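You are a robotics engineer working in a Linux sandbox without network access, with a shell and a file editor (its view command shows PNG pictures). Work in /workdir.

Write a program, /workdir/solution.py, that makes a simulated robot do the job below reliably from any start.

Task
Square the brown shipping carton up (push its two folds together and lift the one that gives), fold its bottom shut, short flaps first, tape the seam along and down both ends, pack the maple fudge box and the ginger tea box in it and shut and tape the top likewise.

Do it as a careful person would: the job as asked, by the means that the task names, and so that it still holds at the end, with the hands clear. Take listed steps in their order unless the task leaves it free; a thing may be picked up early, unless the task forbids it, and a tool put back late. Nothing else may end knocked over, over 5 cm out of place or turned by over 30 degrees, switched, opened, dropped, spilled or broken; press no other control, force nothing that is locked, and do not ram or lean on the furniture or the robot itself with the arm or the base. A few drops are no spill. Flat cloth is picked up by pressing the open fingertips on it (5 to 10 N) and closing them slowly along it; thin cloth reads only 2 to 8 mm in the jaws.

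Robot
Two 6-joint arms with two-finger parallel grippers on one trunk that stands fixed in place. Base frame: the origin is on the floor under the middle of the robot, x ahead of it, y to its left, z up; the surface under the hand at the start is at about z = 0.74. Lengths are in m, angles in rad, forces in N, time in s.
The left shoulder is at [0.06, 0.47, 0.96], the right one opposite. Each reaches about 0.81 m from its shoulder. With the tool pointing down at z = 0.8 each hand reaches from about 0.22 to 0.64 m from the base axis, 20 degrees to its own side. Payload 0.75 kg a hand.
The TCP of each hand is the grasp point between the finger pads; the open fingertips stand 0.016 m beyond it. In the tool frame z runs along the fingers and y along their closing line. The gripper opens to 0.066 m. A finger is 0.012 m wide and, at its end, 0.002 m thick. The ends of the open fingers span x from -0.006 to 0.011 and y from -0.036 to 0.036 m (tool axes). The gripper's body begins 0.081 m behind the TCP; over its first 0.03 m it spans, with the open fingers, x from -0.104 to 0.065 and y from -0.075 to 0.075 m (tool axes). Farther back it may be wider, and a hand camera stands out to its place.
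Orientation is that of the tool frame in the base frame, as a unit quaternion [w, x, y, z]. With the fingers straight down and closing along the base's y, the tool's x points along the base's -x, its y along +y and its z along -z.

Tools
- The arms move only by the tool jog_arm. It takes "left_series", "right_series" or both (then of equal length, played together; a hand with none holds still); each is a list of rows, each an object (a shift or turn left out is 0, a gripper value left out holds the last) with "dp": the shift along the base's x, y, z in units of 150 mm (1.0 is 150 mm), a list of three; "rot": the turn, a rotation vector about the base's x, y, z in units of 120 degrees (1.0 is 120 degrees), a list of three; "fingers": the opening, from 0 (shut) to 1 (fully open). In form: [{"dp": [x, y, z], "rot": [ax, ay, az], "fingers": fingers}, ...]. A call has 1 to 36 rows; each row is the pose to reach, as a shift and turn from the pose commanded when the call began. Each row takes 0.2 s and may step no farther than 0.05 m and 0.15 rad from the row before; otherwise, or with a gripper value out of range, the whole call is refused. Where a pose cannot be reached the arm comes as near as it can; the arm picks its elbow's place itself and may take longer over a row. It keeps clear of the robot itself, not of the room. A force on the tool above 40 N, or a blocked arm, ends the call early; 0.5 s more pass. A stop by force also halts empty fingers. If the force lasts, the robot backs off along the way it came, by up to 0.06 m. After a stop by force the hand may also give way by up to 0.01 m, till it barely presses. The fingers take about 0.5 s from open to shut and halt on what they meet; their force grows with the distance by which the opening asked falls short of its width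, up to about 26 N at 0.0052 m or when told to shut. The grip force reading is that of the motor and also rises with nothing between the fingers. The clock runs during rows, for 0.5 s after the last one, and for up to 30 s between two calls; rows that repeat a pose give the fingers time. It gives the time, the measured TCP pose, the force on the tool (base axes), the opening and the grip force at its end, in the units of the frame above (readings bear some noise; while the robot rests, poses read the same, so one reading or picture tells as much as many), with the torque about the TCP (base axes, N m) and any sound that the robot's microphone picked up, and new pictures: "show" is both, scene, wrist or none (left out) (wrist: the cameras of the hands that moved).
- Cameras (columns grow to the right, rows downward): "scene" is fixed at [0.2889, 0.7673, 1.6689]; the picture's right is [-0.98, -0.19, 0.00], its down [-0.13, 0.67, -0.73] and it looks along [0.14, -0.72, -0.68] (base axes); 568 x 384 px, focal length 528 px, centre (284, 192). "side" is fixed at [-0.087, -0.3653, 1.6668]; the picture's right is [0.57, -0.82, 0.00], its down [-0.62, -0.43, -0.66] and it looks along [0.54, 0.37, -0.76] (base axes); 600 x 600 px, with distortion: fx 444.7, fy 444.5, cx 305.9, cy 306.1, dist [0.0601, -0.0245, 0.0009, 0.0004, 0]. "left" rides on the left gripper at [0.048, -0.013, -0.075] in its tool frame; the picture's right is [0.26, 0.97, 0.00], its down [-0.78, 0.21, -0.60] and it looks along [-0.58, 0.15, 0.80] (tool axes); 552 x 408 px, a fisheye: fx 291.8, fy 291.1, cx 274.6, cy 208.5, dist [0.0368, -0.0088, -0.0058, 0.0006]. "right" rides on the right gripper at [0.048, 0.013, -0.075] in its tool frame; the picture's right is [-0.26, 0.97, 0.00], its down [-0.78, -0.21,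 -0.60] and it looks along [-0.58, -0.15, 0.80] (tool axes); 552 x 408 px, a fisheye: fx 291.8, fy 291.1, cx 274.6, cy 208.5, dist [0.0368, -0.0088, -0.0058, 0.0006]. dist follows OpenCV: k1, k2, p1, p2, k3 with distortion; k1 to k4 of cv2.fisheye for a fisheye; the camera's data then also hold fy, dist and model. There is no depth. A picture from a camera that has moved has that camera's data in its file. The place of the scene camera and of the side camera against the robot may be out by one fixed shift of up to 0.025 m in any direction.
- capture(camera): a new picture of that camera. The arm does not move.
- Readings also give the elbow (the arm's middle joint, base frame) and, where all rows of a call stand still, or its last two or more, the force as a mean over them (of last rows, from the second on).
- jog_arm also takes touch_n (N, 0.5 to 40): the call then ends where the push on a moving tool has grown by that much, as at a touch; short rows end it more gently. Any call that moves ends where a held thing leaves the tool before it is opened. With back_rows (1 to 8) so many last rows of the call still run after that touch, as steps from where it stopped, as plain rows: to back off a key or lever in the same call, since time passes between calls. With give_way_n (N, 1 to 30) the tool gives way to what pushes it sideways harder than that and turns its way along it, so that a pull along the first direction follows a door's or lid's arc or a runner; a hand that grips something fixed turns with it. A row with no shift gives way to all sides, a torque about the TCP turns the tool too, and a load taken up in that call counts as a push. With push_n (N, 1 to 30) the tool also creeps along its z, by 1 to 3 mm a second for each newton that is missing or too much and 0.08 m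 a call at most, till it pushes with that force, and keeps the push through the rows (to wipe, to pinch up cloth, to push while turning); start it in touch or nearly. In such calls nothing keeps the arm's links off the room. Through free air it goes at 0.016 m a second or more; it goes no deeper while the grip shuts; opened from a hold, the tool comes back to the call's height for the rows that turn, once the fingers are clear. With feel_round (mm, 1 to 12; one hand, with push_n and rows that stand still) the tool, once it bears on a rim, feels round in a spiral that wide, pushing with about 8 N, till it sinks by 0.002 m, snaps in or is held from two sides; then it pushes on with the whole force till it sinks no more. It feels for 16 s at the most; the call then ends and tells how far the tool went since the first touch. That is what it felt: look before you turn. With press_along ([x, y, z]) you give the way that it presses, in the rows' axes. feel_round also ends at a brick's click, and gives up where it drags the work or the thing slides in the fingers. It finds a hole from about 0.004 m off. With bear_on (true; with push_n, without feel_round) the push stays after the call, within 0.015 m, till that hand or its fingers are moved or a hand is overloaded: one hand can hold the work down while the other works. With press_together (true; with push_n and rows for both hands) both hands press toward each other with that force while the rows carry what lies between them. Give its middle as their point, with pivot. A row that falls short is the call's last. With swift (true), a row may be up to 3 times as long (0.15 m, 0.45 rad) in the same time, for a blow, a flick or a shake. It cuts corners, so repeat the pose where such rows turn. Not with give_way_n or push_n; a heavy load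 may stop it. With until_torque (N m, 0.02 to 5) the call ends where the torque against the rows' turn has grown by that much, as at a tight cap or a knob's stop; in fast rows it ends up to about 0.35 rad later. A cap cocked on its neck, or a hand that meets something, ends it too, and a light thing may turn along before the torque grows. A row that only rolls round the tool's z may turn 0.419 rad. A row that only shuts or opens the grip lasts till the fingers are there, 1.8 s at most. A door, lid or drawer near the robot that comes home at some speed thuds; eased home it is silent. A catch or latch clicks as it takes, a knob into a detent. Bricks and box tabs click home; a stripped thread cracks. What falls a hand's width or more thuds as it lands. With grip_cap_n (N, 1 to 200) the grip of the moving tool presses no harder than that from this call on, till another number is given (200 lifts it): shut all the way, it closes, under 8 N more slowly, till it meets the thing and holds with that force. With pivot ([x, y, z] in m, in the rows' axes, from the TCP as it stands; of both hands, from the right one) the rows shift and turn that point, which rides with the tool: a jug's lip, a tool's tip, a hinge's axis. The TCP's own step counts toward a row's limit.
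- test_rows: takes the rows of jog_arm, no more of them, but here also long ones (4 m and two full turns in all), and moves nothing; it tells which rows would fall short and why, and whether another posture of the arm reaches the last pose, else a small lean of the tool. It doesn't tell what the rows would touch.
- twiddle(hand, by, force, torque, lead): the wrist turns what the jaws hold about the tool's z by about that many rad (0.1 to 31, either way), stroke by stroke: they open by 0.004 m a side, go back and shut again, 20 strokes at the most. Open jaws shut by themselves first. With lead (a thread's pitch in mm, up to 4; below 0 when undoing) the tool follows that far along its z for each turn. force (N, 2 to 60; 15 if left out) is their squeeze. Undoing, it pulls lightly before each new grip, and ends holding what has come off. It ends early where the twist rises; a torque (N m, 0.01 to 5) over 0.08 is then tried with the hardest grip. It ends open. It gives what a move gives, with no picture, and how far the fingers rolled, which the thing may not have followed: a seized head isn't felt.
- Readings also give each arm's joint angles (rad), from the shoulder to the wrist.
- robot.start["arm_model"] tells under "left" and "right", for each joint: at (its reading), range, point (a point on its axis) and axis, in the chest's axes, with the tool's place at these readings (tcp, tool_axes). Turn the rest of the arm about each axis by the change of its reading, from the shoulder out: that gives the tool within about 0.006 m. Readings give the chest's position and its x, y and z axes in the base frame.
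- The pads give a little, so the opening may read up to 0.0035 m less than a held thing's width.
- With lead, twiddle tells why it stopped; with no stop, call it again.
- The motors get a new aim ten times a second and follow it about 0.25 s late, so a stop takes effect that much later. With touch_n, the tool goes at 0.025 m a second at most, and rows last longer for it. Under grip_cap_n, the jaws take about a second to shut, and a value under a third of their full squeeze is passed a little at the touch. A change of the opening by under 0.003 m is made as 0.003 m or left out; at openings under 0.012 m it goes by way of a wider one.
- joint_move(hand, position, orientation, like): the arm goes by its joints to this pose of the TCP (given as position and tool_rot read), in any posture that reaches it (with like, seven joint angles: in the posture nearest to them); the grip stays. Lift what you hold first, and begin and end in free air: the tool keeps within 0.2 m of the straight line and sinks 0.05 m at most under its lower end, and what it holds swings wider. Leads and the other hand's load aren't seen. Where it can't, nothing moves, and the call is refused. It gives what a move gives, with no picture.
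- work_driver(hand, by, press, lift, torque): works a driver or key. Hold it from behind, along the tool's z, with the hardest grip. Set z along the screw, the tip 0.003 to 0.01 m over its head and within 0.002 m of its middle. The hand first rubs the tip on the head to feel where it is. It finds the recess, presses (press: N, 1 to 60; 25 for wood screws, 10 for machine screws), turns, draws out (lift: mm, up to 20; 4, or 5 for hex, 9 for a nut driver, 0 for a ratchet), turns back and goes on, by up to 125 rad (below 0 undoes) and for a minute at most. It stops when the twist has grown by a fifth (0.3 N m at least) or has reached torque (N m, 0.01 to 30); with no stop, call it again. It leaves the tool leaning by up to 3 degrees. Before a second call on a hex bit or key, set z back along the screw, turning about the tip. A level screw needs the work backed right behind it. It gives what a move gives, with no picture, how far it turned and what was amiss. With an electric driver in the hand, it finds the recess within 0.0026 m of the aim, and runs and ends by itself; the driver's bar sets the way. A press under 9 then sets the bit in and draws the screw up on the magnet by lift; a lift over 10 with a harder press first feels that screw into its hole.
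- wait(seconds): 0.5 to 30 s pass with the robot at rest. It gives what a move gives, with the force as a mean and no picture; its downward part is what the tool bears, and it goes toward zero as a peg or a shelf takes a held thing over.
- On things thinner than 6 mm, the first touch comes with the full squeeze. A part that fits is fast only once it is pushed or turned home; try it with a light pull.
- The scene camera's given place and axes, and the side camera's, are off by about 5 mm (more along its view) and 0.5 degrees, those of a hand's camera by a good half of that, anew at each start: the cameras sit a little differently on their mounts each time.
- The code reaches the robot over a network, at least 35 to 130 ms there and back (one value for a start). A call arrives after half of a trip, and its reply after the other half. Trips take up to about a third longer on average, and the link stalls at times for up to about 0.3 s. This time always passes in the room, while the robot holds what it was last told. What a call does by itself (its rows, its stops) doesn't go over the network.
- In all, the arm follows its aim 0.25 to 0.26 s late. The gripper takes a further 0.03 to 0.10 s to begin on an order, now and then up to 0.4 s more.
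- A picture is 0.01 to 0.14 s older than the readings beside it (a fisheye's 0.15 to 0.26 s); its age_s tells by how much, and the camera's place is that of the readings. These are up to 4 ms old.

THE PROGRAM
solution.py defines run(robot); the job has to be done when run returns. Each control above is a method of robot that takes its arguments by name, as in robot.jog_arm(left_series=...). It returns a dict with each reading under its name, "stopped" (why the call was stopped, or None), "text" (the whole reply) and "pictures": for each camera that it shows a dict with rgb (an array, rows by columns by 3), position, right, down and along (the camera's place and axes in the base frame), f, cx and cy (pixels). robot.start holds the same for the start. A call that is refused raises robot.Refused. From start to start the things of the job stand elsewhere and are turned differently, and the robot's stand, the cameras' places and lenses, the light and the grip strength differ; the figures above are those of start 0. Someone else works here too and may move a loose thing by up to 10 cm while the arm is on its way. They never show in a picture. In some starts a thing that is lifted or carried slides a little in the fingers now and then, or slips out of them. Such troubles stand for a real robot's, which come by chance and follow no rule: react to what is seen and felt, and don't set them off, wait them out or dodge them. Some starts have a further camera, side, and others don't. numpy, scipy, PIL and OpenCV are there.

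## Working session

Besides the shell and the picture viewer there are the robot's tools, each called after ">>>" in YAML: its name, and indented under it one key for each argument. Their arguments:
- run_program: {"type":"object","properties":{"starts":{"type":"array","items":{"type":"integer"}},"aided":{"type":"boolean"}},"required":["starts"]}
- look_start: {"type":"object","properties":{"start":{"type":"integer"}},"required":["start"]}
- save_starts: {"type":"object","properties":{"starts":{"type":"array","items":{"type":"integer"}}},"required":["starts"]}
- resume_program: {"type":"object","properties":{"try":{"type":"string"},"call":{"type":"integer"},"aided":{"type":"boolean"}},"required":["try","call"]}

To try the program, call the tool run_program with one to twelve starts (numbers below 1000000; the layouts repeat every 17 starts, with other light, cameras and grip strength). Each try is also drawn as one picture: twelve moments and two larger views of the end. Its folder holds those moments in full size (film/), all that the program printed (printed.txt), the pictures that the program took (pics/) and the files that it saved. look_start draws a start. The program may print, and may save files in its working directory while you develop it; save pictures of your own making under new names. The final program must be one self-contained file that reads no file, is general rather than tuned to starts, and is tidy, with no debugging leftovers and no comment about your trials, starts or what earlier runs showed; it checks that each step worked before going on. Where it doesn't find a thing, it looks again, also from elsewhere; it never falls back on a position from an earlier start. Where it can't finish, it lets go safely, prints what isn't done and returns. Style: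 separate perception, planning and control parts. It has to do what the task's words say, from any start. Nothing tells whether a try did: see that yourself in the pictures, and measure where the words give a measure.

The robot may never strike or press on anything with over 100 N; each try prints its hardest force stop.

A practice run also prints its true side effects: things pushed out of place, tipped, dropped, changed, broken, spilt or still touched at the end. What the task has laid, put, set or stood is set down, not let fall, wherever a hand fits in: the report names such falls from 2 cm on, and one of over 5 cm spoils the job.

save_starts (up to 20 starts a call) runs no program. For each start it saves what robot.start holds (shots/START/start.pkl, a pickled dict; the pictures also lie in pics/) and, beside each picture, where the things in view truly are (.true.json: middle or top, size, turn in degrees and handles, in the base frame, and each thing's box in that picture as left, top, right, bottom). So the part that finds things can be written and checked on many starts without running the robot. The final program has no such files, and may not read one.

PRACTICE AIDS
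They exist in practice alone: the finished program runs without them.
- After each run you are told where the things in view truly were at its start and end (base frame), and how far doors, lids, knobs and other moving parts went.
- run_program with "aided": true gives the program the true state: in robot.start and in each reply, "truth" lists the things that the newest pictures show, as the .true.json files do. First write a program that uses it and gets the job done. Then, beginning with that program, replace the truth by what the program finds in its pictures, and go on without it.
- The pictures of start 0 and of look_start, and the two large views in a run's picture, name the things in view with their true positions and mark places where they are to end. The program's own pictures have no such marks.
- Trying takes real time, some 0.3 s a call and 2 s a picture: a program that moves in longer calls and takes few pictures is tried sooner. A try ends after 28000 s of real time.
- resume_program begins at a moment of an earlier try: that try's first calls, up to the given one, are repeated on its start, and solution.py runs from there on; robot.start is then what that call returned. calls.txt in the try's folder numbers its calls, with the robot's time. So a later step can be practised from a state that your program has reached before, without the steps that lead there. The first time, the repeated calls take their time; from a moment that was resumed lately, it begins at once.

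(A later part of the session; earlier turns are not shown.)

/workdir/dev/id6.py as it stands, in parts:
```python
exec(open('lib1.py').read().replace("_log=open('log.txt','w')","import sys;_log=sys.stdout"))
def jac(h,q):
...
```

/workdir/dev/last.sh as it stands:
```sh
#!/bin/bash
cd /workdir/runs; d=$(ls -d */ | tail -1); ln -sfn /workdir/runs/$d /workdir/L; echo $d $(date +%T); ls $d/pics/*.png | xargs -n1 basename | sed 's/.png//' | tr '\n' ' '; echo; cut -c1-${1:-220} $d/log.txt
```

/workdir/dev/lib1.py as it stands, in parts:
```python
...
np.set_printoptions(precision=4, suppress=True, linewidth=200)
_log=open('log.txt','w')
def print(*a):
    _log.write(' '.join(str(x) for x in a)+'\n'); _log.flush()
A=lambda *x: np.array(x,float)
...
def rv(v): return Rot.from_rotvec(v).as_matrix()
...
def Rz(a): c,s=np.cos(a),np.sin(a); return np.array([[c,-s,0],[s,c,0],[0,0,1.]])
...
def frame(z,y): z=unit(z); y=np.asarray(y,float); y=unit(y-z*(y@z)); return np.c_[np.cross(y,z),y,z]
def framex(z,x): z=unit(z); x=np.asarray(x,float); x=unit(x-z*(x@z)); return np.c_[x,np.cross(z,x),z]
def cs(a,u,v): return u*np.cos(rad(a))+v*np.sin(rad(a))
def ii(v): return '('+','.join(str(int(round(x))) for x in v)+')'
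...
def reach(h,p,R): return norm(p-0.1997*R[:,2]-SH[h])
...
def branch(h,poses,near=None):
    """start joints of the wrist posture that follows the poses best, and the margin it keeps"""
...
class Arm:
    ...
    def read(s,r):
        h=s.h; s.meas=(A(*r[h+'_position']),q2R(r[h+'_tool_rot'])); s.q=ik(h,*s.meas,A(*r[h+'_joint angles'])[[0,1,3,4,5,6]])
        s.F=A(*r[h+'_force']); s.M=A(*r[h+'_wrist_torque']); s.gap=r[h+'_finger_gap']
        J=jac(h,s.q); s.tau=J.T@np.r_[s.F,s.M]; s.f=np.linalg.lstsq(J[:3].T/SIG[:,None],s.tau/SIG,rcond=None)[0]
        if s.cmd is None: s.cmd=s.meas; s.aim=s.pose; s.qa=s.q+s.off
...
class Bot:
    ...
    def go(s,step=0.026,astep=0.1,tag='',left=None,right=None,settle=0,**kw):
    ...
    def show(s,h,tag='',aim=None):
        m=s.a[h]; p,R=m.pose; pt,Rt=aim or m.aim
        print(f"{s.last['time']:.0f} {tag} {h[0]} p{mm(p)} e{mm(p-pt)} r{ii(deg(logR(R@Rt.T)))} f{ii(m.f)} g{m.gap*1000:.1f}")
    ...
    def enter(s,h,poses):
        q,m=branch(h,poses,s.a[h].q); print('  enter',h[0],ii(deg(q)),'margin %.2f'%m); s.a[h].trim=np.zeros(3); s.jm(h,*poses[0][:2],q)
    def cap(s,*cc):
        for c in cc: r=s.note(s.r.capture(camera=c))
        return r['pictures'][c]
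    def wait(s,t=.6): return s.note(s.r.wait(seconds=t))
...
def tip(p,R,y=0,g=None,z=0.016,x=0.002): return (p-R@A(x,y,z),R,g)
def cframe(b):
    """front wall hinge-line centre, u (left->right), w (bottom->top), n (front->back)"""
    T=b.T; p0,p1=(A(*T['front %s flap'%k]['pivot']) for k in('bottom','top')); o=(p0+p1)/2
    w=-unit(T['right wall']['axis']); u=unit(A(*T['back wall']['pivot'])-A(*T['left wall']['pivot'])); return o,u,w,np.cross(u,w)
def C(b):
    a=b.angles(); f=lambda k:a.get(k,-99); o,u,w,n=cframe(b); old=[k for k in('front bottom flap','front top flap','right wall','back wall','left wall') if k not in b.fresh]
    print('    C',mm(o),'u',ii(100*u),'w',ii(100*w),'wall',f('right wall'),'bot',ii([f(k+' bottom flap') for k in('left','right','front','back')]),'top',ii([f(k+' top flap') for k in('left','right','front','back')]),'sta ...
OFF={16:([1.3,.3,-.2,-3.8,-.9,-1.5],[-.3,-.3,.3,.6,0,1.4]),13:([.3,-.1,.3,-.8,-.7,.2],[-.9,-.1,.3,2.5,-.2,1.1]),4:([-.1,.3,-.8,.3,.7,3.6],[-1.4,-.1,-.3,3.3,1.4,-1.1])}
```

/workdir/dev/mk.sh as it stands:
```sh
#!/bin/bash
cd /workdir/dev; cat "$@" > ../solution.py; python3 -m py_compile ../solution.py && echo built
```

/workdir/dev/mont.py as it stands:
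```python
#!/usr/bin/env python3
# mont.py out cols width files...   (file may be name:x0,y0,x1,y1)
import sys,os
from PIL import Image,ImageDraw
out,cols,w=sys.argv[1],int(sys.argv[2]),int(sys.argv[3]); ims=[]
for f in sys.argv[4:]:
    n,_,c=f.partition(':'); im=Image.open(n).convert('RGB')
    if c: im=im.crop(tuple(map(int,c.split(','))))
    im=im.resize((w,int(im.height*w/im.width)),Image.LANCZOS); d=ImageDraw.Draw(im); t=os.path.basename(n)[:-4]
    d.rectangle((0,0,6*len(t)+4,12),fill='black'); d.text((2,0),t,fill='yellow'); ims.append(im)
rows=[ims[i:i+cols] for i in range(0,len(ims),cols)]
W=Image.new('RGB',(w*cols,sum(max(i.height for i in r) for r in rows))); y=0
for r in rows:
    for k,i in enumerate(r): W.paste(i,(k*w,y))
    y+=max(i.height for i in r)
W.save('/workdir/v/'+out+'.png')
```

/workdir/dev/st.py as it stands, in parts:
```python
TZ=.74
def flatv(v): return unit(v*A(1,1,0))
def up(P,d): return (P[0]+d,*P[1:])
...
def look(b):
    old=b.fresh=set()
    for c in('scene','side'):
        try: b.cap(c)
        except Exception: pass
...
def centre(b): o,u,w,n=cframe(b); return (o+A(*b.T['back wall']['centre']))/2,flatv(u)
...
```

```bash
cd /workdir; ls L/film; python3 dev/mont.py a 2 640 $(ls L/film/* | tail -4 | head -3) L/pics/071_scene.png
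```

```text
00_0s.png
01_13s.png
02_19s.png
03_25s.png
04_35s.png
05_48s.png
06_62s.png
07_77s.png
08_83s.png
09_90s.png
10_97s.png
11_98s.png
```

View /workdir/v/a.png

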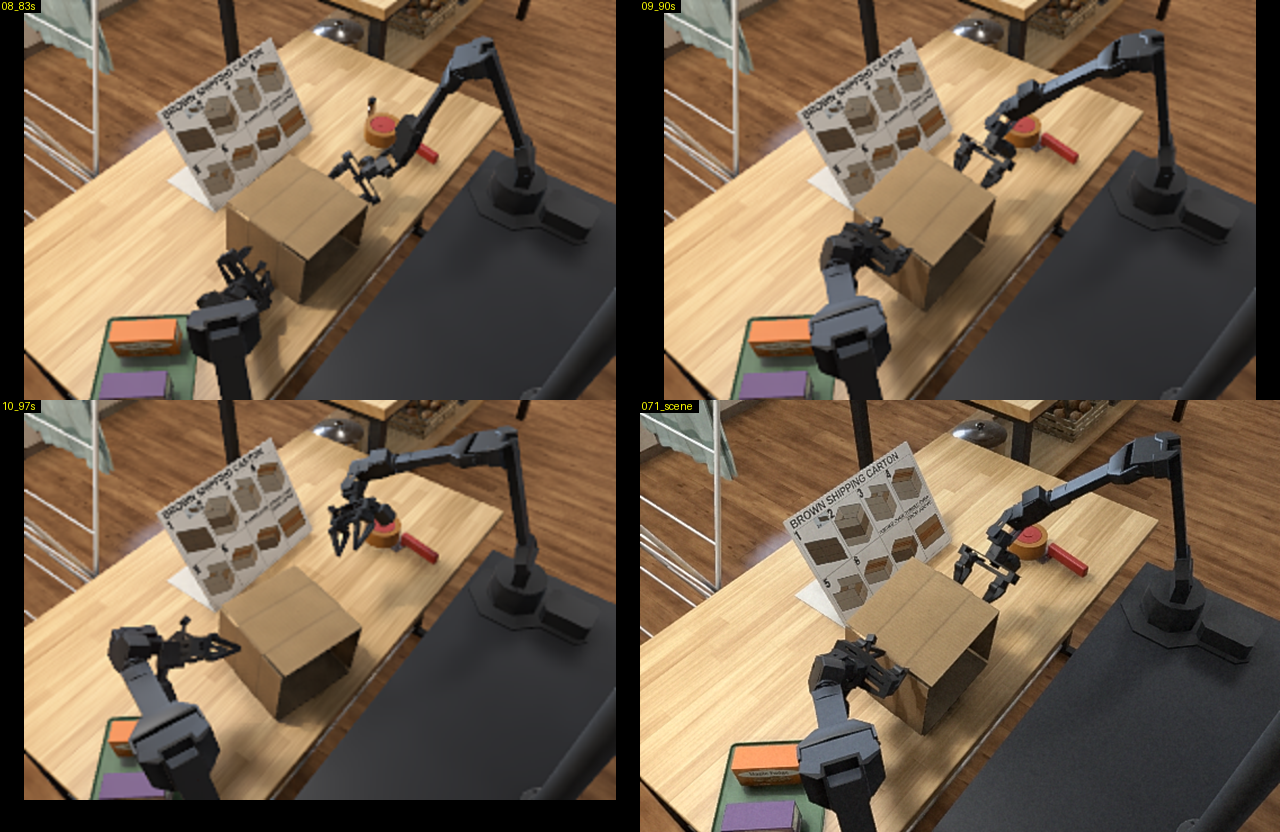

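```bash
cd /workdir/dev && sed -n 43,49p ../L/calls.txt && cat >> st.py <<'E'
def stand_up(b,m2):
    m,u=centre(b); w=np.cross(Z,u); e=A(*b.T['back bottom flap']['pivot'])-.06*w; R=frame(cs(45,w,-u),Z)
    if R[:,0]@w>0: R=R@Rz(np.pi)
    yaw=np.arctan2(w[1],w[0]); hh=(e[2]-TZ)/2
    def P(k,g=None,z=.004):
        a=rad(90*k); Q=Rz(-yaw*k)@rv(-u*a); c=m+(m2-m)*k; c[2]=TZ+z+hh*np.cos(a)+.1255*np.sin(a); return c+Q@(e-m),Q@R,g
    pre=(e-.06*R[:,2],R,.7); path=[P(k) for k in np.linspace(0,1,9)]
    b.enter('right',[up(pre,.05*Z)]+path); b.go(right=pre,settle=2); b.go(right=(e,R),step=.01); b.go(right=[(e,R,0)]*3); C(b)
    b.go(right=path[:5],step=.01); C(b); b.go(right=path[5:]+[P(1,z=-.001)],step=.01); C(b)
    b.go(right=[P(1,.5,0)]*2+[up(P(1),.05*Z),up(P(1),.06*Z-.15*Y)],step=.015); look(b); C(b)
def upright(b):
    o,u,w,n=cframe(b); m=(o+A(*b.T['back wall']['centre']))/2; u=flatv(u); return m,u,np.cross(Z,u)
E
cat > e14.py <<'E'
def main(robot):
    b=Bot(robot,OFF[4],('022_start4',45)); C(b); b.wait(20)
    c,u,v,_=cframe(b); u=flatv(u); H=c+.11*u+.0018*Z; RR=b.R.aim[1]; tr=lambda p:tip(p,RR,.0075*np.sign(RR[2,1]))
    b.go(right=[tr(H+r*cs(x,u,Z)) for x,r in((125,.149),(110,.15),(95,.152),(80,.158),(70,.2))],step=.008); look(b); C(b); b.wait(10); C(b)
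    stand_up(b,A(.42,-.04,0)); print('calls',b.n)
E
./mk.sh lib1.py st.py e14.py
```

```text
43 63.9 s jog_arm
44 67.5 s jog_arm
45 71.1 s jog_arm
46 77.0 s jog_arm
47 77.1 s capture
48 77.2 s capture
49 79.0 s joint_move
built
```

>>> resume_program:
  try: "022_start4"
  call: 45
  aided: true

```text
start 4: the program ran to its end; ended at 120 s after 11 calls; force stops 0; side effects: parcel tray was pushed out of place; parcel back bottom is still touched; picture: runs/023_start4/film.png
truly, at the start (base frame, m): brown shipping carton middle [0.447, -0.125, 0.742], turned -91.0 degrees; maple fudge box middle [0.535, 0.16, 0.78], turned -136.0 degrees; brown shipping carton inside top [0.403, -0.124, 0.818], turned -91.0 degrees; ginger tea box middle [0.454, 0.244, 0.779], turned -136.0 degrees; treat tray middle [0.492, 0.204, 0.745], turned -136.0 degrees; brown shipping carton back bottom flap middle [0.355, -0.273, 0.751], turned to 0.0 degrees (shut 90.0, open 0.0); brown shipping carton front bottom flap middle [0.359, -0.123, 0.742], turned to 0.0 degrees (shut 90.0, open 0.0); brown shipping carton left bottom flap middle [0.363, -0.088, 0.748], turned to 0.0 degrees (shut 90.0, open 0.0); brown shipping carton right bottom flap middle [0.358, -0.308, 0.744], turned to -0.0 degrees (shut 90.0, open 0.0); brown shipping carton back wall middle [0.444, -0.275, 0.751], turned to 178.0 degrees (shut 90.0, open 0.0); brown shipping carton left wall middle [0.448, -0.09, 0.748], turned to 2.0 degrees (shut 90.0, open 0.0); brown shipping carton right wall middle [0.443, -0.311, 0.744], turned to 2.0 degrees (shut 90.0, open 0.0); brown shipping carton left top flap middle [0.533, -0.092, 0.748], turned to 0.0 degrees (shut 90.0, open 0.0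); brown shipping carton back top flap middle [0.532, -0.277, 0.751], turned to 0.0 degrees (shut 90.0, open 0.0); brown shipping carton front top flap middle [0.536, -0.128, 0.742], turned to 0.0 degrees (shut 90.0, open 0.0); brown shipping carton right top flap middle [0.528, -0.312, 0.744], turned to -0.0 degrees (shut 90.0, open 0.0)
truly, at the end (base frame, m): brown shipping carton middle [0.382, -0.024, 0.827], turned -95.0 degrees; maple fudge box middle [0.527, 0.33, 0.78], turned -140.0 degrees; brown shipping carton inside top [0.398, -0.022, 0.914], turned -95.0 degrees; ginger tea box middle [0.452, 0.419, 0.779], turned -140.0 degrees; brown shipping carton back bottom flap middle [0.415, -0.02, 1.002], turned to -1.6 degrees (shut 90.0, open 0.0); brown shipping carton back wall middle [0.482, -0.029, 0.944], turned to 90.5 degrees (shut 90.0, open 0.0); brown shipping carton right bottom flap middle [0.358, -0.13, 0.946], turned to 0.0 degrees (shut 90.0, open 0.0); brown shipping carton left wall middle [0.441, 0.085, 0.881], turned to 89.5 degrees (shut 90.0, open 0.0); brown shipping carton left bottom flap middle [0.377, 0.093, 0.936], turned to -0.0 degrees (shut 90.0, open 0.0); brown shipping carton right wall middle [0.422, -0.138, 0.891], turned to 89.5 degrees (shut 90.0, open 0.0); brown shipping carton front bottom flap middle [0.315, -0.016, 0.885], turned to 0.0 degrees (shut 90.0, open 0.0); brown shipping carton left top flap middle [0.506, 0.077, 0.825], turned to -0.0 degrees (shut 90.0, open 0.0); brown shipping carton back top flap middle [0.549, -0.037, 0.886], turned to 0.0 degrees (shut 90.0, open 0.0); brown shipping carton right top flap middle [0.486, -0.146, 0.836], turned to 0.0 degrees (shut 90.0, open 0.0); treat tray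 middle [0.487, 0.377, 0.745], turned -140.0 degrees; brown shipping carton front top flap middle [0.449, -0.033, 0.77], turned to 1.1 degrees (shut 90.0, open 0.0)
truly, parts that move: brown shipping carton back bottom flap turns from 90 (shut) to 0 (open) degrees: 0 at the start, -1.6 to 1.3 on the way, -1.6 at the end; brown shipping carton front bottom flap turns from 90 (shut) to 0 (open) degrees: 0 at the start, 0 to 0 on the way, 0 at the end; brown shipping carton left bottom flap turns from 90 (shut) to 0 (open) degrees: 0 at the start, 0 to 0 on the way, -0 at the end; brown shipping carton right bottom flap turns from 90 (shut) to 0 (open) degrees: -0 at the start, -0 to -0 on the way, 0 at the end; brown shipping carton back wall turns from 90 (shut) to 0 (open) degrees: 178 at the start, 45 to 178 on the way, 90.5 at the end; brown shipping carton left wall turns from 90 (shut) to 0 (open) degrees: 2 at the start, 2 to 135 on the way, 89.5 at the end; brown shipping carton right wall turns from 90 (shut) to 0 (open) degrees: 2 at the start, 2 to 135 on the way, 89.5 at the end; brown shipping carton left top flap turns from 90 (shut) to 0 (open) degrees: 0 at the start, 0 to 0 on the way, -0 at the end
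```

```bash
/workdir/dev/last.sh
```

```text
023_start4/ 13:05:47
064_scene 065_side 074_scene 
    C (450,-60,742) u (-7,-100,0) w (100,-7,0) wall 135.0 bot (0,0,0,0) top (0,0,0,0) 
98  r p(439,-252,939) e(-1,0,0) r(0,0,0) f(3,2,-1) g9.0
    C (450,-62,742) u (-7,-100,0) w (100,-7,0) wall 92.8 bot (0,0,0,0) top (0,0,0,0) 
    C (450,-62,742) u (-7,-100,0) w (100,-7,0) wall 92.8 bot (0,0,0,0) top (0,0,0,0) 
  enter r (72,19,139,33,-71,78) margin -0.05
112 jm r p(293,-84,946) e(0,1,1) r(0,0,0) f(1,0,2) g9.0
112  r p(293,-87,895) e(-1,-1,0) r(0,0,0) f(0,-2,2) g46.1
114  r p(339,-48,894) e(-1,-1,-1) r(0,0,0) f(-1,-2,1) g46.1
116  r p(339,-47,894) e(0,0,-1) r(-1,0,0) f(0,-2,3) g2.5
    C (444,-42,742) u (-13,-99,0) w (99,-13,0) wall 93.0 bot (0,0,0,1) top (0,0,0,0) 
  !  right hand out of reach, : row 17 (row 17: the arm can't take that pose from this posture; short by 0.009 m and 0.07 rad)
120  r p(403,-46,1012) e(-8,-1,-8) r(0,-3,0) f(-1,-1,-1) g2.5
STOP 
```

```bash
cd /workdir/dev && cat > pl.py <<'E'
import sys
exec(open('lib1.py').read().replace("_log=open('log.txt','w')","_log=sys.stdout")); exec(open('st.py').read())
E
cat > t1.py <<'E'
exec(open('pl.py').read())
for m,m2 in((A(.43,-.1,.817),A(.42,-.08,0)),(A(.45,-.06,.817),A(.42,-.04,0)),(A(.42,.06,.817),A(.41,-.02,0))):
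  for yw in(10,20,30,35):
    for o in(0,.05):
        u=-Y;w=X;e=m+.077*Z-.11*w+o*u; R=framex(cs(yw,w,-u),u); hh=.077
        def P(k):
            a=rad(90*k); Q=rv(-u*a); c=m+(m2-m)*k; c[2]=TZ+hh*np.cos(a)+.1255*np.sin(a); return c+Q@(e-m),Q@R
        path=[P(k) for k in np.linspace(0,1,9)]; q,mg=branch('right',path); print(m[:2],yw,o,ii(deg(q)),round(mg,2),round(max(reach('right',*p) for p in path),3))
E
python3 t1.py
```

```text
[ 0.43 -0.1 ] 10 0 (79,35,121,-109,82,68) 0.32 0.602
[ 0.43 -0.1 ] 10 0.05 (77,32,132,-112,84,75) 0.55 0.574
[ 0.43 -0.1 ] 20 0 (77,33,128,-122,80,74) 0.45 0.579
[ 0.43 -0.1 ] 20 0.05 (74,30,138,-126,83,81) 0.37 0.553
[ 0.43 -0.1 ] 30 0 (72,32,134,-137,79,80) 0.19 0.557
[ 0.43 -0.1 ] 30 0.05 (68,29,143,-141,84,86) 0.1 0.533
[ 0.43 -0.1 ] 35 0 (69,31,136,-145,79,83) 0.06 0.547
[ 0.43 -0.1 ] 35 0.05 (65,29,145,-150,85,87) -1 0.523
[ 0.45 -0.06] 10 0 (77,39,111,-110,79,62) 0.19 0.626
[ 0.45 -0.06] 10 0.05 (76,35,123,-113,81,69) 0.39 0.596
[ 0.45 -0.06] 20 0 (75,36,118,-122,76,69) 0.3 0.603
[ 0.45 -0.06] 20 0.05 (72,33,129,-126,79,76) 0.41 0.574
[ 0.45 -0.06] 30 0 (71,34,124,-137,74,76) 0.24 0.579
[ 0.45 -0.06] 30 0.05 (68,31,134,-142,79,81) 0.15 0.552
[ 0.45 -0.06] 35 0 (68,34,127,-145,74,79) 0.11 0.568
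[ 0.45 -0.06] 35 0.05 (65,31,136,-150,79,84) -1 0.542
[0.42 0.06] 10 0 (84,53,79,-101,78,43) 0.19 0.632
[0.42 0.06] 10 0.05 (83,46,94,-103,79,52) 0.34 0.601
[0.42 0.06] 20 0 (82,48,89,-111,72,51) 0.19 0.608
[0.42 0.06] 20 0.05 (81,42,103,-114,74,59) 0.48 0.578
[0.42 0.06] 30 0 (80,45,98,-124,67,59) 0.39 0.583
[0.42 0.06] 30 0.05 (79,39,110,-127,71,66) 0.31 0.555
[0.42 0.06] 35 0 (78,43,101,-131,65,64) 0.26 0.572
[0.42 0.06] 35 0.05 (77,38,113,-135,69,70) 0.18 0.544
```

```bash
cd /workdir/dev && python3 - <<'E'
s=open('st.py').read()
s=s.replace("-.06*w; R=frame(cs(45,w,-u),Z)\n    if R[:,0]@w>0: R=R@Rz(np.pi)\n","-.06*w+.05*u; R=framex(cs(20,w,-u),u)\n")
s=s.replace("b.go(right=pre,settle=2)","b.go(right=[pre]*2,settle=2)")
open('st.py','w').write(s)
E
cat > e14.py <<'E'
def main(robot):
    b=Bot(robot,OFF[4],('023_start4',50)); b.quiet=True
    stand_up(b,A(.42,-.04,0)); print('calls',b.n); b.quiet=False
    m,u,f=upright(b)
    def P(s,a,r=.055):
        R=framex(cs(30+max(a,0)*.18,s*u,-Z),Z); return tip(m+.047*Z-s*.11*u+r*cs(a,Z,s*u)+.0035*cs(a-90,Z,s*u),R,g=0,x=-.004 if a>40 else .004)
    both=lambda L:dict(left=[P(1,a) for a in L],right=[P(-1,a) for a in L])
    for h,s in(('left',1),('right',-1)): b.enter(h,[up(P(s,-20),-.05*s*u),P(s,110)])
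    b.go(**both([-10]),settle=2)
    for L in([10,30],[50,70],[88],[100],[115]): b.go(**both(L),step=.005); C(b)
    b.cap('scene'); b.go(**both([90,60,30,0,-20]),step=.01); C(b); b.wait(2); C(b); b.cap('left','right'); print('calls',b.n)
E
./mk.sh lib1.py st.py e14.py
```

```text
built
```

>>> resume_program:
  try: "023_start4"
  call: 50
  aided: true

```text
start 4: the program ran to its end; ended at 113 s after 3 calls; force stops 0; side effects: parcel tray was pushed out of place; picture: runs/024_start4/film.png
truly, at the start (base frame, m): brown shipping carton middle [0.447, -0.125, 0.742], turned -91.0 degrees; maple fudge box middle [0.535, 0.16, 0.78], turned -136.0 degrees; brown shipping carton inside top [0.403, -0.124, 0.818], turned -91.0 degrees; ginger tea box middle [0.454, 0.244, 0.779], turned -136.0 degrees; treat tray middle [0.492, 0.204, 0.745], turned -136.0 degrees; brown shipping carton back bottom flap middle [0.355, -0.273, 0.751], turned to 0.0 degrees (shut 90.0, open 0.0); brown shipping carton front bottom flap middle [0.359, -0.123, 0.742], turned to 0.0 degrees (shut 90.0, open 0.0); brown shipping carton left bottom flap middle [0.363, -0.088, 0.748], turned to 0.0 degrees (shut 90.0, open 0.0); brown shipping carton right bottom flap middle [0.358, -0.308, 0.744], turned to -0.0 degrees (shut 90.0, open 0.0); brown shipping carton back wall middle [0.444, -0.275, 0.751], turned to 178.0 degrees (shut 90.0, open 0.0); brown shipping carton left wall middle [0.448, -0.09, 0.748], turned to 2.0 degrees (shut 90.0, open 0.0); brown shipping carton right wall middle [0.443, -0.311, 0.744], turned to 2.0 degrees (shut 90.0, open 0.0); brown shipping carton left top flap middle [0.533, -0.092, 0.748], turned to 0.0 degrees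 (shut 90.0, open 0.0); brown shipping carton back top flap middle [0.532, -0.277, 0.751], turned to 0.0 degrees (shut 90.0, open 0.0); brown shipping carton front top flap middle [0.536, -0.128, 0.742], turned to 0.0 degrees (shut 90.0, open 0.0); brown shipping carton right top flap middle [0.528, -0.312, 0.744], turned to -0.0 degrees (shut 90.0, open 0.0)
truly, at the end (base frame, m): brown shipping carton middle [0.449, -0.062, 0.742], turned -94.0 degrees; maple fudge box middle [0.527, 0.33, 0.78], turned -140.0 degrees; brown shipping carton inside top [0.405, -0.059, 0.818], turned -94.0 degrees; ginger tea box middle [0.452, 0.419, 0.779], turned -140.0 degrees; brown shipping carton back bottom flap middle [0.361, -0.048, 0.895], turned to 0.0 degrees (shut 90.0, open 0.0); brown shipping carton right bottom flap middle [0.357, -0.164, 0.818], turned to 0.0 degrees (shut 90.0, open 0.0); brown shipping carton left wall middle [0.457, 0.053, 0.819], turned to 92.8 degrees (shut 90.0, open 0.0); brown shipping carton back wall middle [0.45, -0.055, 0.895], turned to 87.2 degrees (shut 90.0, open 0.0); brown shipping carton left bottom flap middle [0.373, 0.059, 0.819], turned to -0.0 degrees (shut 90.0, open 0.0); brown shipping carton right wall middle [0.442, -0.17, 0.819], turned to 92.8 degrees (shut 90.0, open 0.0); brown shipping carton front bottom flap middle [0.361, -0.056, 0.742], turned to 0.0 degrees (shut 90.0, open 0.0); brown shipping carton left top flap middle [0.542, 0.047, 0.819], turned to -0.0 degrees (shut 90.0, open 0.0); treat tray middle [0.487, 0.377, 0.745], turned -140.0 degrees; brown shipping carton back top flap middle [0.539, -0.061, 0.895], turned to 0.0 degrees (shut 90.0, open 0.0); brown shipping carton right top flap middle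 [0.527, -0.176, 0.818], turned to 0.0 degrees (shut 90.0, open 0.0); brown shipping carton front top flap middle [0.538, -0.068, 0.742], turned to 0.2 degrees (shut 90.0, open 0.0)
truly, parts that move: brown shipping carton back bottom flap turns from 90 (shut) to 0 (open) degrees: 0 at the start, 0 to 0 on the way, 0 at the end; brown shipping carton front bottom flap turns from 90 (shut) to 0 (open) degrees: 0 at the start, 0 to 0 on the way, 0 at the end; brown shipping carton left bottom flap turns from 90 (shut) to 0 (open) degrees: 0 at the start, 0 to 0 on the way, -0 at the end; brown shipping carton right bottom flap turns from 90 (shut) to 0 (open) degrees: -0 at the start, -0 to -0 on the way, 0 at the end; brown shipping carton back wall turns from 90 (shut) to 0 (open) degrees: 178 at the start, 45 to 178 on the way, 87.2 at the end; brown shipping carton left wall turns from 90 (shut) to 0 (open) degrees: 2 at the start, 2 to 135 on the way, 92.8 at the end; brown shipping carton right wall turns from 90 (shut) to 0 (open) degrees: 2 at the start, 2 to 135 on the way, 92.8 at the end; brown shipping carton left top flap turns from 90 (shut) to 0 (open) degrees: 0 at the start, 0 to 0 on the way, -0 at the end
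```

```bash
/workdir/dev/last.sh; cd /workdir; python3 dev/mont.py a 3 480 $(ls L/pics/*.png | tail -3)
```

```text
024_start4/ 13:10:09
072_scene 
  enter r (85,23,131,-109,81,65) margin 0.48
  !  right hand out of reach, : row 2 (row 2: the arm would meet the robot's body; short by 0.016 m and 0.0 rad)
113  r p(277,-113,911) e(-1,0,16) r(0,0,0) f(-1,-2,1) g46.1
STOP 
```

View /workdir/v/a.png

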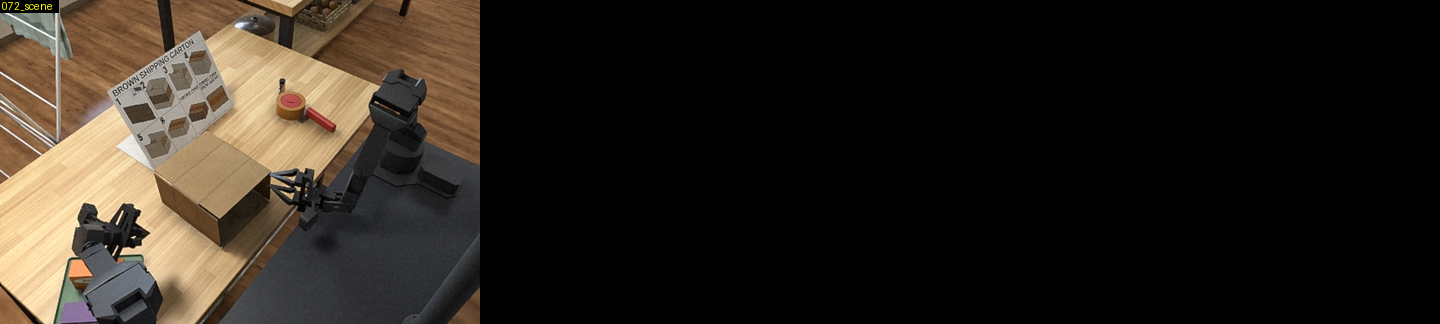

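```bash
cd /workdir/dev && python3 - <<'E'
s=open('st.py').read()
s=s.replace("pre=(e-.06*R[:,2],R,.7); path=[P(k) for k in np.linspace(0,1,9)]","path=[P(k) for k in np.linspace(1/6,1,9)]; R0=rv(-u*rad(15))@R; pre=(e-.06*R0[:,2],R0,.7)")
s=s.replace("b.go(right=(e,R),step=.01); b.go(right=[(e,R,0)]*3)","b.go(right=(e,R0),step=.01); b.go(right=[(e,R0,0)]*3)")
open('st.py','w').write(s)
E
./mk.sh lib1.py st.py e14.py
```

```text
built
```

>>> resume_program:
  try: "023_start4"
  call: 50
  aided: true

```text
start 4: the program ran to its end; ended at 149 s after 24 calls; force stops 0; side effects: parcel tray was pushed out of place; picture: runs/025_start4/film.png
truly, at the start (base frame, m): brown shipping carton middle [0.447, -0.125, 0.742], turned -91.0 degrees; maple fudge box middle [0.535, 0.16, 0.78], turned -136.0 degrees; brown shipping carton inside top [0.403, -0.124, 0.818], turned -91.0 degrees; ginger tea box middle [0.454, 0.244, 0.779], turned -136.0 degrees; treat tray middle [0.492, 0.204, 0.745], turned -136.0 degrees; brown shipping carton back bottom flap middle [0.355, -0.273, 0.751], turned to 0.0 degrees (shut 90.0, open 0.0); brown shipping carton front bottom flap middle [0.359, -0.123, 0.742], turned to 0.0 degrees (shut 90.0, open 0.0); brown shipping carton left bottom flap middle [0.363, -0.088, 0.748], turned to 0.0 degrees (shut 90.0, open 0.0); brown shipping carton right bottom flap middle [0.358, -0.308, 0.744], turned to -0.0 degrees (shut 90.0, open 0.0); brown shipping carton back wall middle [0.444, -0.275, 0.751], turned to 178.0 degrees (shut 90.0, open 0.0); brown shipping carton left wall middle [0.448, -0.09, 0.748], turned to 2.0 degrees (shut 90.0, open 0.0); brown shipping carton right wall middle [0.443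, -0.311, 0.744], turned to 2.0 degrees (shut 90.0, open 0.0); brown shipping carton left top flap middle [0.533, -0.092, 0.748], turned to 0.0 degrees (shut 90.0, open 0.0); brown shipping carton back top flap middle [0.532, -0.277, 0.751], turned to 0.0 degrees (shut 90.0, open 0.0); brown shipping carton front top flap middle [0.536, -0.128, 0.742], turned to 0.0 degrees (shut 90.0, open 0.0); brown shipping carton right top flap middle [0.528, -0.312, 0.744], turned to -0.0 degrees (shut 90.0, open 0.0)
truly, at the end (base frame, m): brown shipping carton middle [0.347, -0.037, 0.866], turned -90.0 degrees; maple fudge box middle [0.527, 0.33, 0.78], turned -140.0 degrees; brown shipping carton inside top [0.423, -0.037, 0.911], turned -90.0 degrees; ginger tea box middle [0.452, 0.419, 0.779], turned -140.0 degrees; brown shipping carton left bottom flap middle [0.424, 0.043, 0.936], turned to 54.3 degrees (shut 90.0, open 0.0); brown shipping carton right bottom flap middle [0.423, -0.119, 0.935], turned to 54.6 degrees (shut 90.0, open 0.0); brown shipping carton left wall middle [0.425, 0.074, 0.866], turned to 89.6 degrees (shut 90.0, open 0.0); brown shipping carton right wall middle [0.423, -0.15, 0.866], turned to 89.6 degrees (shut 90.0, open 0.0); brown shipping carton front bottom flap middle [0.347, -0.037, 0.955], turned to 0.3 degrees (shut 90.0, open 0.0); brown shipping carton back bottom flap middle [0.501, -0.039, 0.955], turned to -0.4 degrees (shut 90.0, open 0.0); brown shipping carton left top flap middle [0.425, 0.074, 0.782], turned to -0.0 degrees (shut 90.0, open 0.0); brown shipping carton right top flap middle [0.423, -0.15, 0.782], turned to 0.0 degrees (shut 90.0, open 0.0); brown shipping carton back wall middle [0.5, -0.039, 0.866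], turned to 90.4 degrees (shut 90.0, open 0.0); brown shipping carton front top flap middle [0.347, -0.037, 0.778], turned to 1.1 degrees (shut 90.0, open 0.0); brown shipping carton back top flap middle [0.5, -0.039, 0.778], turned to 0.5 degrees (shut 90.0, open 0.0); treat tray middle [0.487, 0.377, 0.745], turned -140.0 degrees
truly, parts that move: brown shipping carton back bottom flap turns from 90 (shut) to 0 (open) degrees: 0 at the start, -5.6 to 0 on the way, -0.4 at the end; brown shipping carton front bottom flap turns from 90 (shut) to 0 (open) degrees: 0 at the start, 0 to 0.3 on the way, 0.3 at the end; brown shipping carton left bottom flap turns from 90 (shut) to 0 (open) degrees: 0 at the start, 0 to 106.9 on the way, 54.3 at the end; brown shipping carton right bottom flap turns from 90 (shut) to 0 (open) degrees: -0 at the start, -0 to 107.4 on the way, 54.6 at the end; brown shipping carton back wall turns from 90 (shut) to 0 (open) degrees: 178 at the start, 85.1 to 178 on the way, 90.4 at the end; brown shipping carton left wall turns from 90 (shut) to 0 (open) degrees: 2 at the start, 2 to 94.9 on the way, 89.6 at the end; brown shipping carton right wall turns from 90 (shut) to 0 (open) degrees: 2 at the start, 2 to 94.9 on the way, 89.6 at the end; brown shipping carton left top flap turns from 90 (shut) to 0 (open) degrees: 0 at the start, 0 to 0 on the way, -0 at the end
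```

```bash
/workdir/dev/last.sh; cd /workdir; python3 dev/mont.py a 3 480 $(ls L/pics/*.png | tail -3)
```

```text
025_start4/ 13:11:41
081_scene 082_side 093_scene 096_left 097_right 
  enter r (84,11,130,-99,65,56) margin 0.48
    C (450,-62,742) u (-7,-100,0) w (100,-7,0) wall 94.9 bot (0,0,0,-6) top (0,0,0,0) stale1
    C (424,-54,809) u (-5,-100,1) w (65,-4,-76) wall 90.4 bot (0,0,0,-2) top (0,0,0,0) stale1
    C (422,-50,830) u (-1,-100,0) w (0,0,-100) wall 89.7 bot (0,0,0,0) top (0,0,0,0) stale1
    C (345,-37,866) u (-1,-100,0) w (0,0,-100) wall 89.7 bot (0,0,0,0) top (0,0,2,0) 
calls 60
  enter l (21,16,107,73,59,67) margin 0.68
130 jm l p(423,161,966) e(-1,1,-3) r(1,0,-1) f(2,-1,-1) g0.0
  enter r (10,12,114,69,66,62) margin 0.71
133 jm r p(421,-236,969) e(1,0,0) r(0,0,0) f(4,0,-1) g33.5
135  l p(423,101,971) e(-1,0,-1) r(0,0,0) f(-2,2,-1) g0.0
135  r p(421,-176,971) e(0,1,0) r(0,0,0) f(-3,-2,0) g0.0
137  l p(435,73,968) e(13,10,-1) r(1,0,1) f(-2,6,3) g0.0
137  r p(430,-148,969) e(9,-9,1) r(0,0,-2) f(-2,-5,1) g0.0
    C (345,-37,866) u (-1,-100,0) w (0,0,-100) wall 89.7 bot (21,21,0,0) top (0,0,2,0) 
139  l p(438,40,950) e(15,10,1) r(0,-1,1) f(-2,6,2) g0.0
139  r p(433,-117,951) e(12,-10,2) r(0,0,-2) f(-2,-6,2) g0.0
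    C (347,-37,866) u (-1,-100,0) w (0,0,-100) wall 89.6 bot (63,62,0,0) top (0,0,1,1) 
141  l p(435,32,936) e(13,7,3) r(0,-1,1) f(-2,4,4) g0.0
141  r p(431,-107,936) e(9,-5,3) r(0,0,-1) f(-1,-4,3) g0.0
    C (345,-37,866) u (-1,-100,0) w (0,0,-100) wall 89.6 bot (82,82,0,0) top (0,0,2,0) 
142  l p(433,29,926) e(10,4,4) r(0,-1,1) f(-2,2,5) g0.0
142  r p(431,-105,928) e(10,-4,6) r(1,0,-2) f(0,-2,6) g0.0
    C (345,-37,866) u (-1,-100,0) w (0,0,-100) wall 89.5 bot (94,91,0,0) top (0,0,2,0) 
143  l p(434,31,915) e(12,3,7) r(0,-1,1) f(1,2,4) g0.0
143  r p(432,-108,914) e(11,-5,6) r(1,0,-2) f(-1,-2,6) g0.0
    C (346,-37,866) u (-1,-100,0) w (0,0,-100) wall 89.5 bot (107,107,0,0) top (0,0,1,0) 
147  l p(426,110,967) e(2,0,-1) r(1,0,0) f(3,-2,-1) g0.0
147  r p(422,-186,967) e(2,0,-1) r(0,0,0) f(3,2,-1) g0.0
    C (347,-37,866) u (0,-100,0) w (0,0,-100) wall 89.6 bot (54,55,0,0) top (0,0,1,0) 
    C (347,-37,866) u (0,-100,0) w (0,0,-100) wall 89.6 bot (54,55,0,0) top (0,0,1,0) 
calls 74
```

View /workdir/v/a.png

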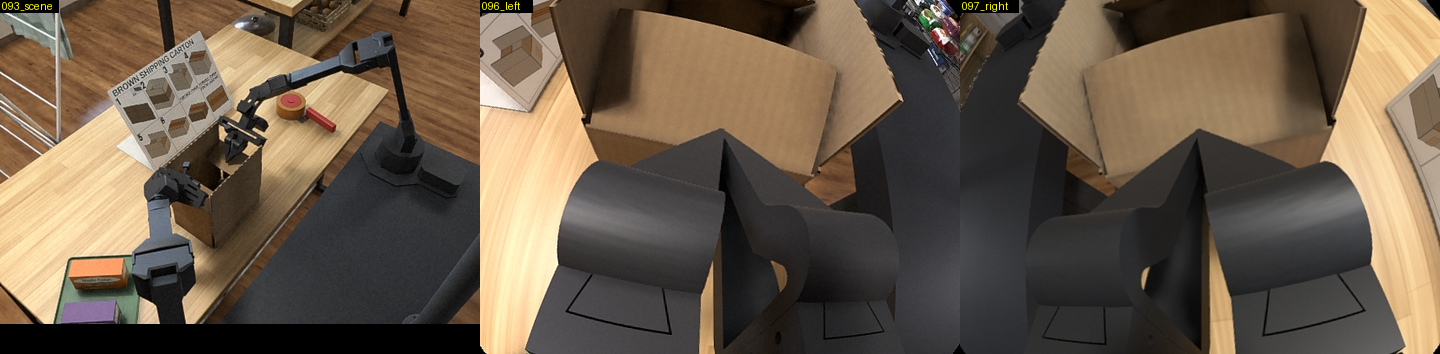

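```bash
cd /workdir/dev
cat > e14.py <<'E'
def main(robot):
    b=Bot(robot,OFF[4],('025_start4',74)); b.quiet=True; look(b)
    m,u,f=upright(b)
    def P(s,a,r=.055):
        R=framex(cs(30+max(a,0)*.18+max(a-115,0)*.6,s*u,-Z),Z); return tip(m+.047*Z-s*.11*u+r*cs(a,Z,s*u)+.0035*cs(a-90,Z,s*u)-.008*X,R,g=0,x=-.004 if a>40 else .004)
    both=lambda L:dict(left=[P(1,a) for a in L],right=[P(-1,a) for a in L])
    for T in([15],[30,15],[30]*4):
        b.go(**both([30,60,90,112]),step=.01); C(b)
        for t in T: b.wait(t)
        C(b); b.show('right'); b.go(**both([90,60,35]),step=.01); C(b)
    b.quiet=False
    for L in([60,90,115,128],[140],[152]): b.go(**both(L),step=.007); C(b)
    b.cap('scene'); b.go(**both([130,110,90,60,35]),step=.01); C(b); print('calls',b.n)
E
./mk.sh lib1.py st.py e14.py
```

```text
built
```

>>> resume_program:
  try: "025_start4"
  call: 74
  aided: true

```text
start 4: the program ran to its end; ended at 358 s after 20 calls; force stops 0; side effects: parcel tray was pushed out of place; picture: runs/026_start4/film.png
truly, at the start (base frame, m): brown shipping carton middle [0.447, -0.125, 0.742], turned -91.0 degrees; maple fudge box middle [0.535, 0.16, 0.78], turned -136.0 degrees; brown shipping carton inside top [0.403, -0.124, 0.818], turned -91.0 degrees; ginger tea box middle [0.454, 0.244, 0.779], turned -136.0 degrees; treat tray middle [0.492, 0.204, 0.745], turned -136.0 degrees; brown shipping carton back bottom flap middle [0.355, -0.273, 0.751], turned to 0.0 degrees (shut 90.0, open 0.0); brown shipping carton front bottom flap middle [0.359, -0.123, 0.742], turned to 0.0 degrees (shut 90.0, open 0.0); brown shipping carton left bottom flap middle [0.363, -0.088, 0.748], turned to 0.0 degrees (shut 90.0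, open 0.0); brown shipping carton right bottom flap middle [0.358, -0.308, 0.744], turned to -0.0 degrees (shut 90.0, open 0.0); brown shipping carton back wall middle [0.444, -0.275, 0.751], turned to 178.0 degrees (shut 90.0, open 0.0); brown shipping carton left wall middle [0.448, -0.09, 0.748], turned to 2.0 degrees (shut 90.0, open 0.0); brown shipping carton right wall middle [0.443, -0.311, 0.744], turned to 2.0 degrees (shut 90.0, open 0.0); brown shipping carton left top flap middle [0.533, -0.092, 0.748], turned to 0.0 degrees (shut 90.0, open 0.0); brown shipping carton back top flap middle [0.532, -0.277, 0.751], turned to 0.0 degrees (shut 90.0, open 0.0); brown shipping carton front top flap middle [0.536, -0.128, 0.742], turned to 0.0 degrees (shut 90.0, open 0.0); brown shipping carton right top flap middle [0.528, -0.312, 0.744], turned to -0.0 degrees (shut 90.0, open 0.0)
truly, at the end (base frame, m): brown shipping carton middle [0.339, -0.038, 0.866], turned -90.0 degrees; maple fudge box middle [0.527, 0.33, 0.78], turned -140.0 degrees; brown shipping carton inside top [0.415, -0.038, 0.911], turned -90.0 degrees; ginger tea box middle [0.452, 0.419, 0.779], turned -140.0 degrees; brown shipping carton left bottom flap middle [0.414, 0.035, 0.924], turned to 74.1 degrees (shut 90.0, open 0.0); brown shipping carton right bottom flap middle [0.417, -0.115, 0.924], turned to 73.1 degrees (shut 90.0, open 0.0); brown shipping carton left wall middle [0.415, 0.072, 0.866], turned to 88.4 degrees (shut 90.0, open 0.0); brown shipping carton right wall middle [0.416, -0.152, 0.866], turned to 88.4 degrees (shut 90.0, open 0.0); brown shipping carton back bottom flap middle [0.493, -0.042, 0.955], turned to -1.3 degrees (shut 90.0, open 0.0); brown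 shipping carton front bottom flap middle [0.338, -0.038, 0.955], turned to -1.5 degrees (shut 90.0, open 0.0); brown shipping carton back wall middle [0.492, -0.042, 0.866], turned to 91.6 degrees (shut 90.0, open 0.0); brown shipping carton left top flap middle [0.415, 0.072, 0.782], turned to -0.0 degrees (shut 90.0, open 0.0); brown shipping carton right top flap middle [0.416, -0.152, 0.782], turned to 0.0 degrees (shut 90.0, open 0.0); brown shipping carton back top flap middle [0.492, -0.042, 0.778], turned to 0.7 degrees (shut 90.0, open 0.0); brown shipping carton front top flap middle [0.34, -0.038, 0.778], turned to 1.7 degrees (shut 90.0, open 0.0); treat tray middle [0.487, 0.377, 0.745], turned -140.0 degrees
truly, parts that move: brown shipping carton back bottom flap turns from 90 (shut) to 0 (open) degrees: 0 at the start, -5.6 to 0 on the way, -1.3 at the end; brown shipping carton front bottom flap turns from 90 (shut) to 0 (open) degrees: 0 at the start, -1.5 to 5.2 on the way, -1.5 at the end; brown shipping carton left bottom flap turns from 90 (shut) to 0 (open) degrees: 0 at the start, 0 to 142.7 on the way, 74.1 at the end; brown shipping carton right bottom flap turns from 90 (shut) to 0 (open) degrees: -0 at the start, -0 to 141.2 on the way, 73.1 at the end; brown shipping carton back wall turns from 90 (shut) to 0 (open) degrees: 178 at the start, 85.1 to 178 on the way, 91.6 at the end; brown shipping carton left wall turns from 90 (shut) to 0 (open) degrees: 2 at the start, 2 to 94.9 on the way, 88.4 at the end; brown shipping carton right wall turns from 90 (shut) to 0 (open) degrees: 2 at the start, 2 to 94.9 on the way, 88.4 at the end; brown shipping carton left top flap turns from 90 (shut) to 0 (open) degrees: 0 at the start, 0 to 0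 on the way, -0 at the end
```

```bash
/workdir/dev/last.sh
```

```text
026_start4/ 13:22:01
100_right 101_scene 102_side 126_scene 
    C (352,-38,866) u (-1,-100,0) w (0,0,-100) wall 89.7 bot (88,89,3,0) top (0,0,-2,4) 
    C (353,-38,866) u (-1,-100,0) w (0,0,-100) wall 89.7 bot (88,88,3,0) top (0,0,-3,5) 
168  r p(429,-107,930) e(14,-4,19) r(2,0,-3) f(-2,-8,17) g0.0
    C (345,-38,866) u (0,-100,0) w (0,0,-100) wall 89.2 bot (54,55,1,0) top (0,0,2,0) 
    C (351,-38,866) u (-1,-100,0) w (0,0,-100) wall 89.2 bot (88,90,4,0) top (0,0,-3,5) 
    C (353,-38,866) u (0,-100,0) w (0,0,-100) wall 89.2 bot (88,90,4,0) top (0,0,-4,6) 
219  r p(431,-108,929) e(16,-6,18) r(2,0,-3) f(-2,-6,16) g0.0
    C (343,-39,866) u (0,-100,0) w (0,0,-100) wall 88.8 bot (54,55,1,0) top (0,0,2,0) 
    C (348,-39,866) u (0,-100,0) w (0,0,-100) wall 89.0 bot (89,89,4,0) top (0,0,-2,4) 
    C (349,-39,866) u (0,-100,0) w (0,0,-100) wall 88.9 bot (89,90,5,0) top (0,0,-2,4) 
347  r p(431,-109,929) e(16,-6,18) r(2,0,-3) f(-1,-6,15) g0.0
    C (340,-39,866) u (0,-100,0) w (0,0,-100) wall 88.5 bot (54,55,1,0) top (0,0,2,0) 
352  l p(417,26,902) e(1,-5,4) r(0,0,0) f(-2,0,2) g0.0
352  r p(416,-104,903) e(1,3,5) r(1,0,0) f(-1,0,3) g0.0
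    C (341,-39,866) u (0,-100,0) w (0,0,-100) wall 88.5 bot (120,118,-2,-1) top (0,0,1,0) 
354  l p(416,29,893) e(0,-6,3) r(0,0,0) f(-3,0,2) g0.0
354  r p(415,-108,893) e(0,3,4) r(1,0,0) f(-2,1,2) g0.0
    C (340,-39,866) u (0,-100,0) w (0,0,-100) wall 88.6 bot (131,130,-2,-1) top (0,0,2,0) 
354  l p(416,35,886) e(0,-7,3) r(0,0,0) f(-2,0,1) g0.0
354  r p(414,-113,885) e(-1,5,2) r(1,0,0) f(-1,-1,2) g0.0
    C (339,-39,866) u (0,-100,0) w (0,0,-100) wall 88.7 bot (143,141,-2,-1) top (0,0,2,0) 
358  l p(419,59,965) e(3,0,-2) r(0,-1,0) f(3,-2,-2) g0.0
358  r p(417,-134,968) e(2,0,1) r(0,0,0) f(3,1,0) g0.0
    C (339,-38,866) u (0,-100,0) w (0,0,-100) wall 88.4 bot (74,73,-2,-1) top (0,0,2,1) 
calls 94
```

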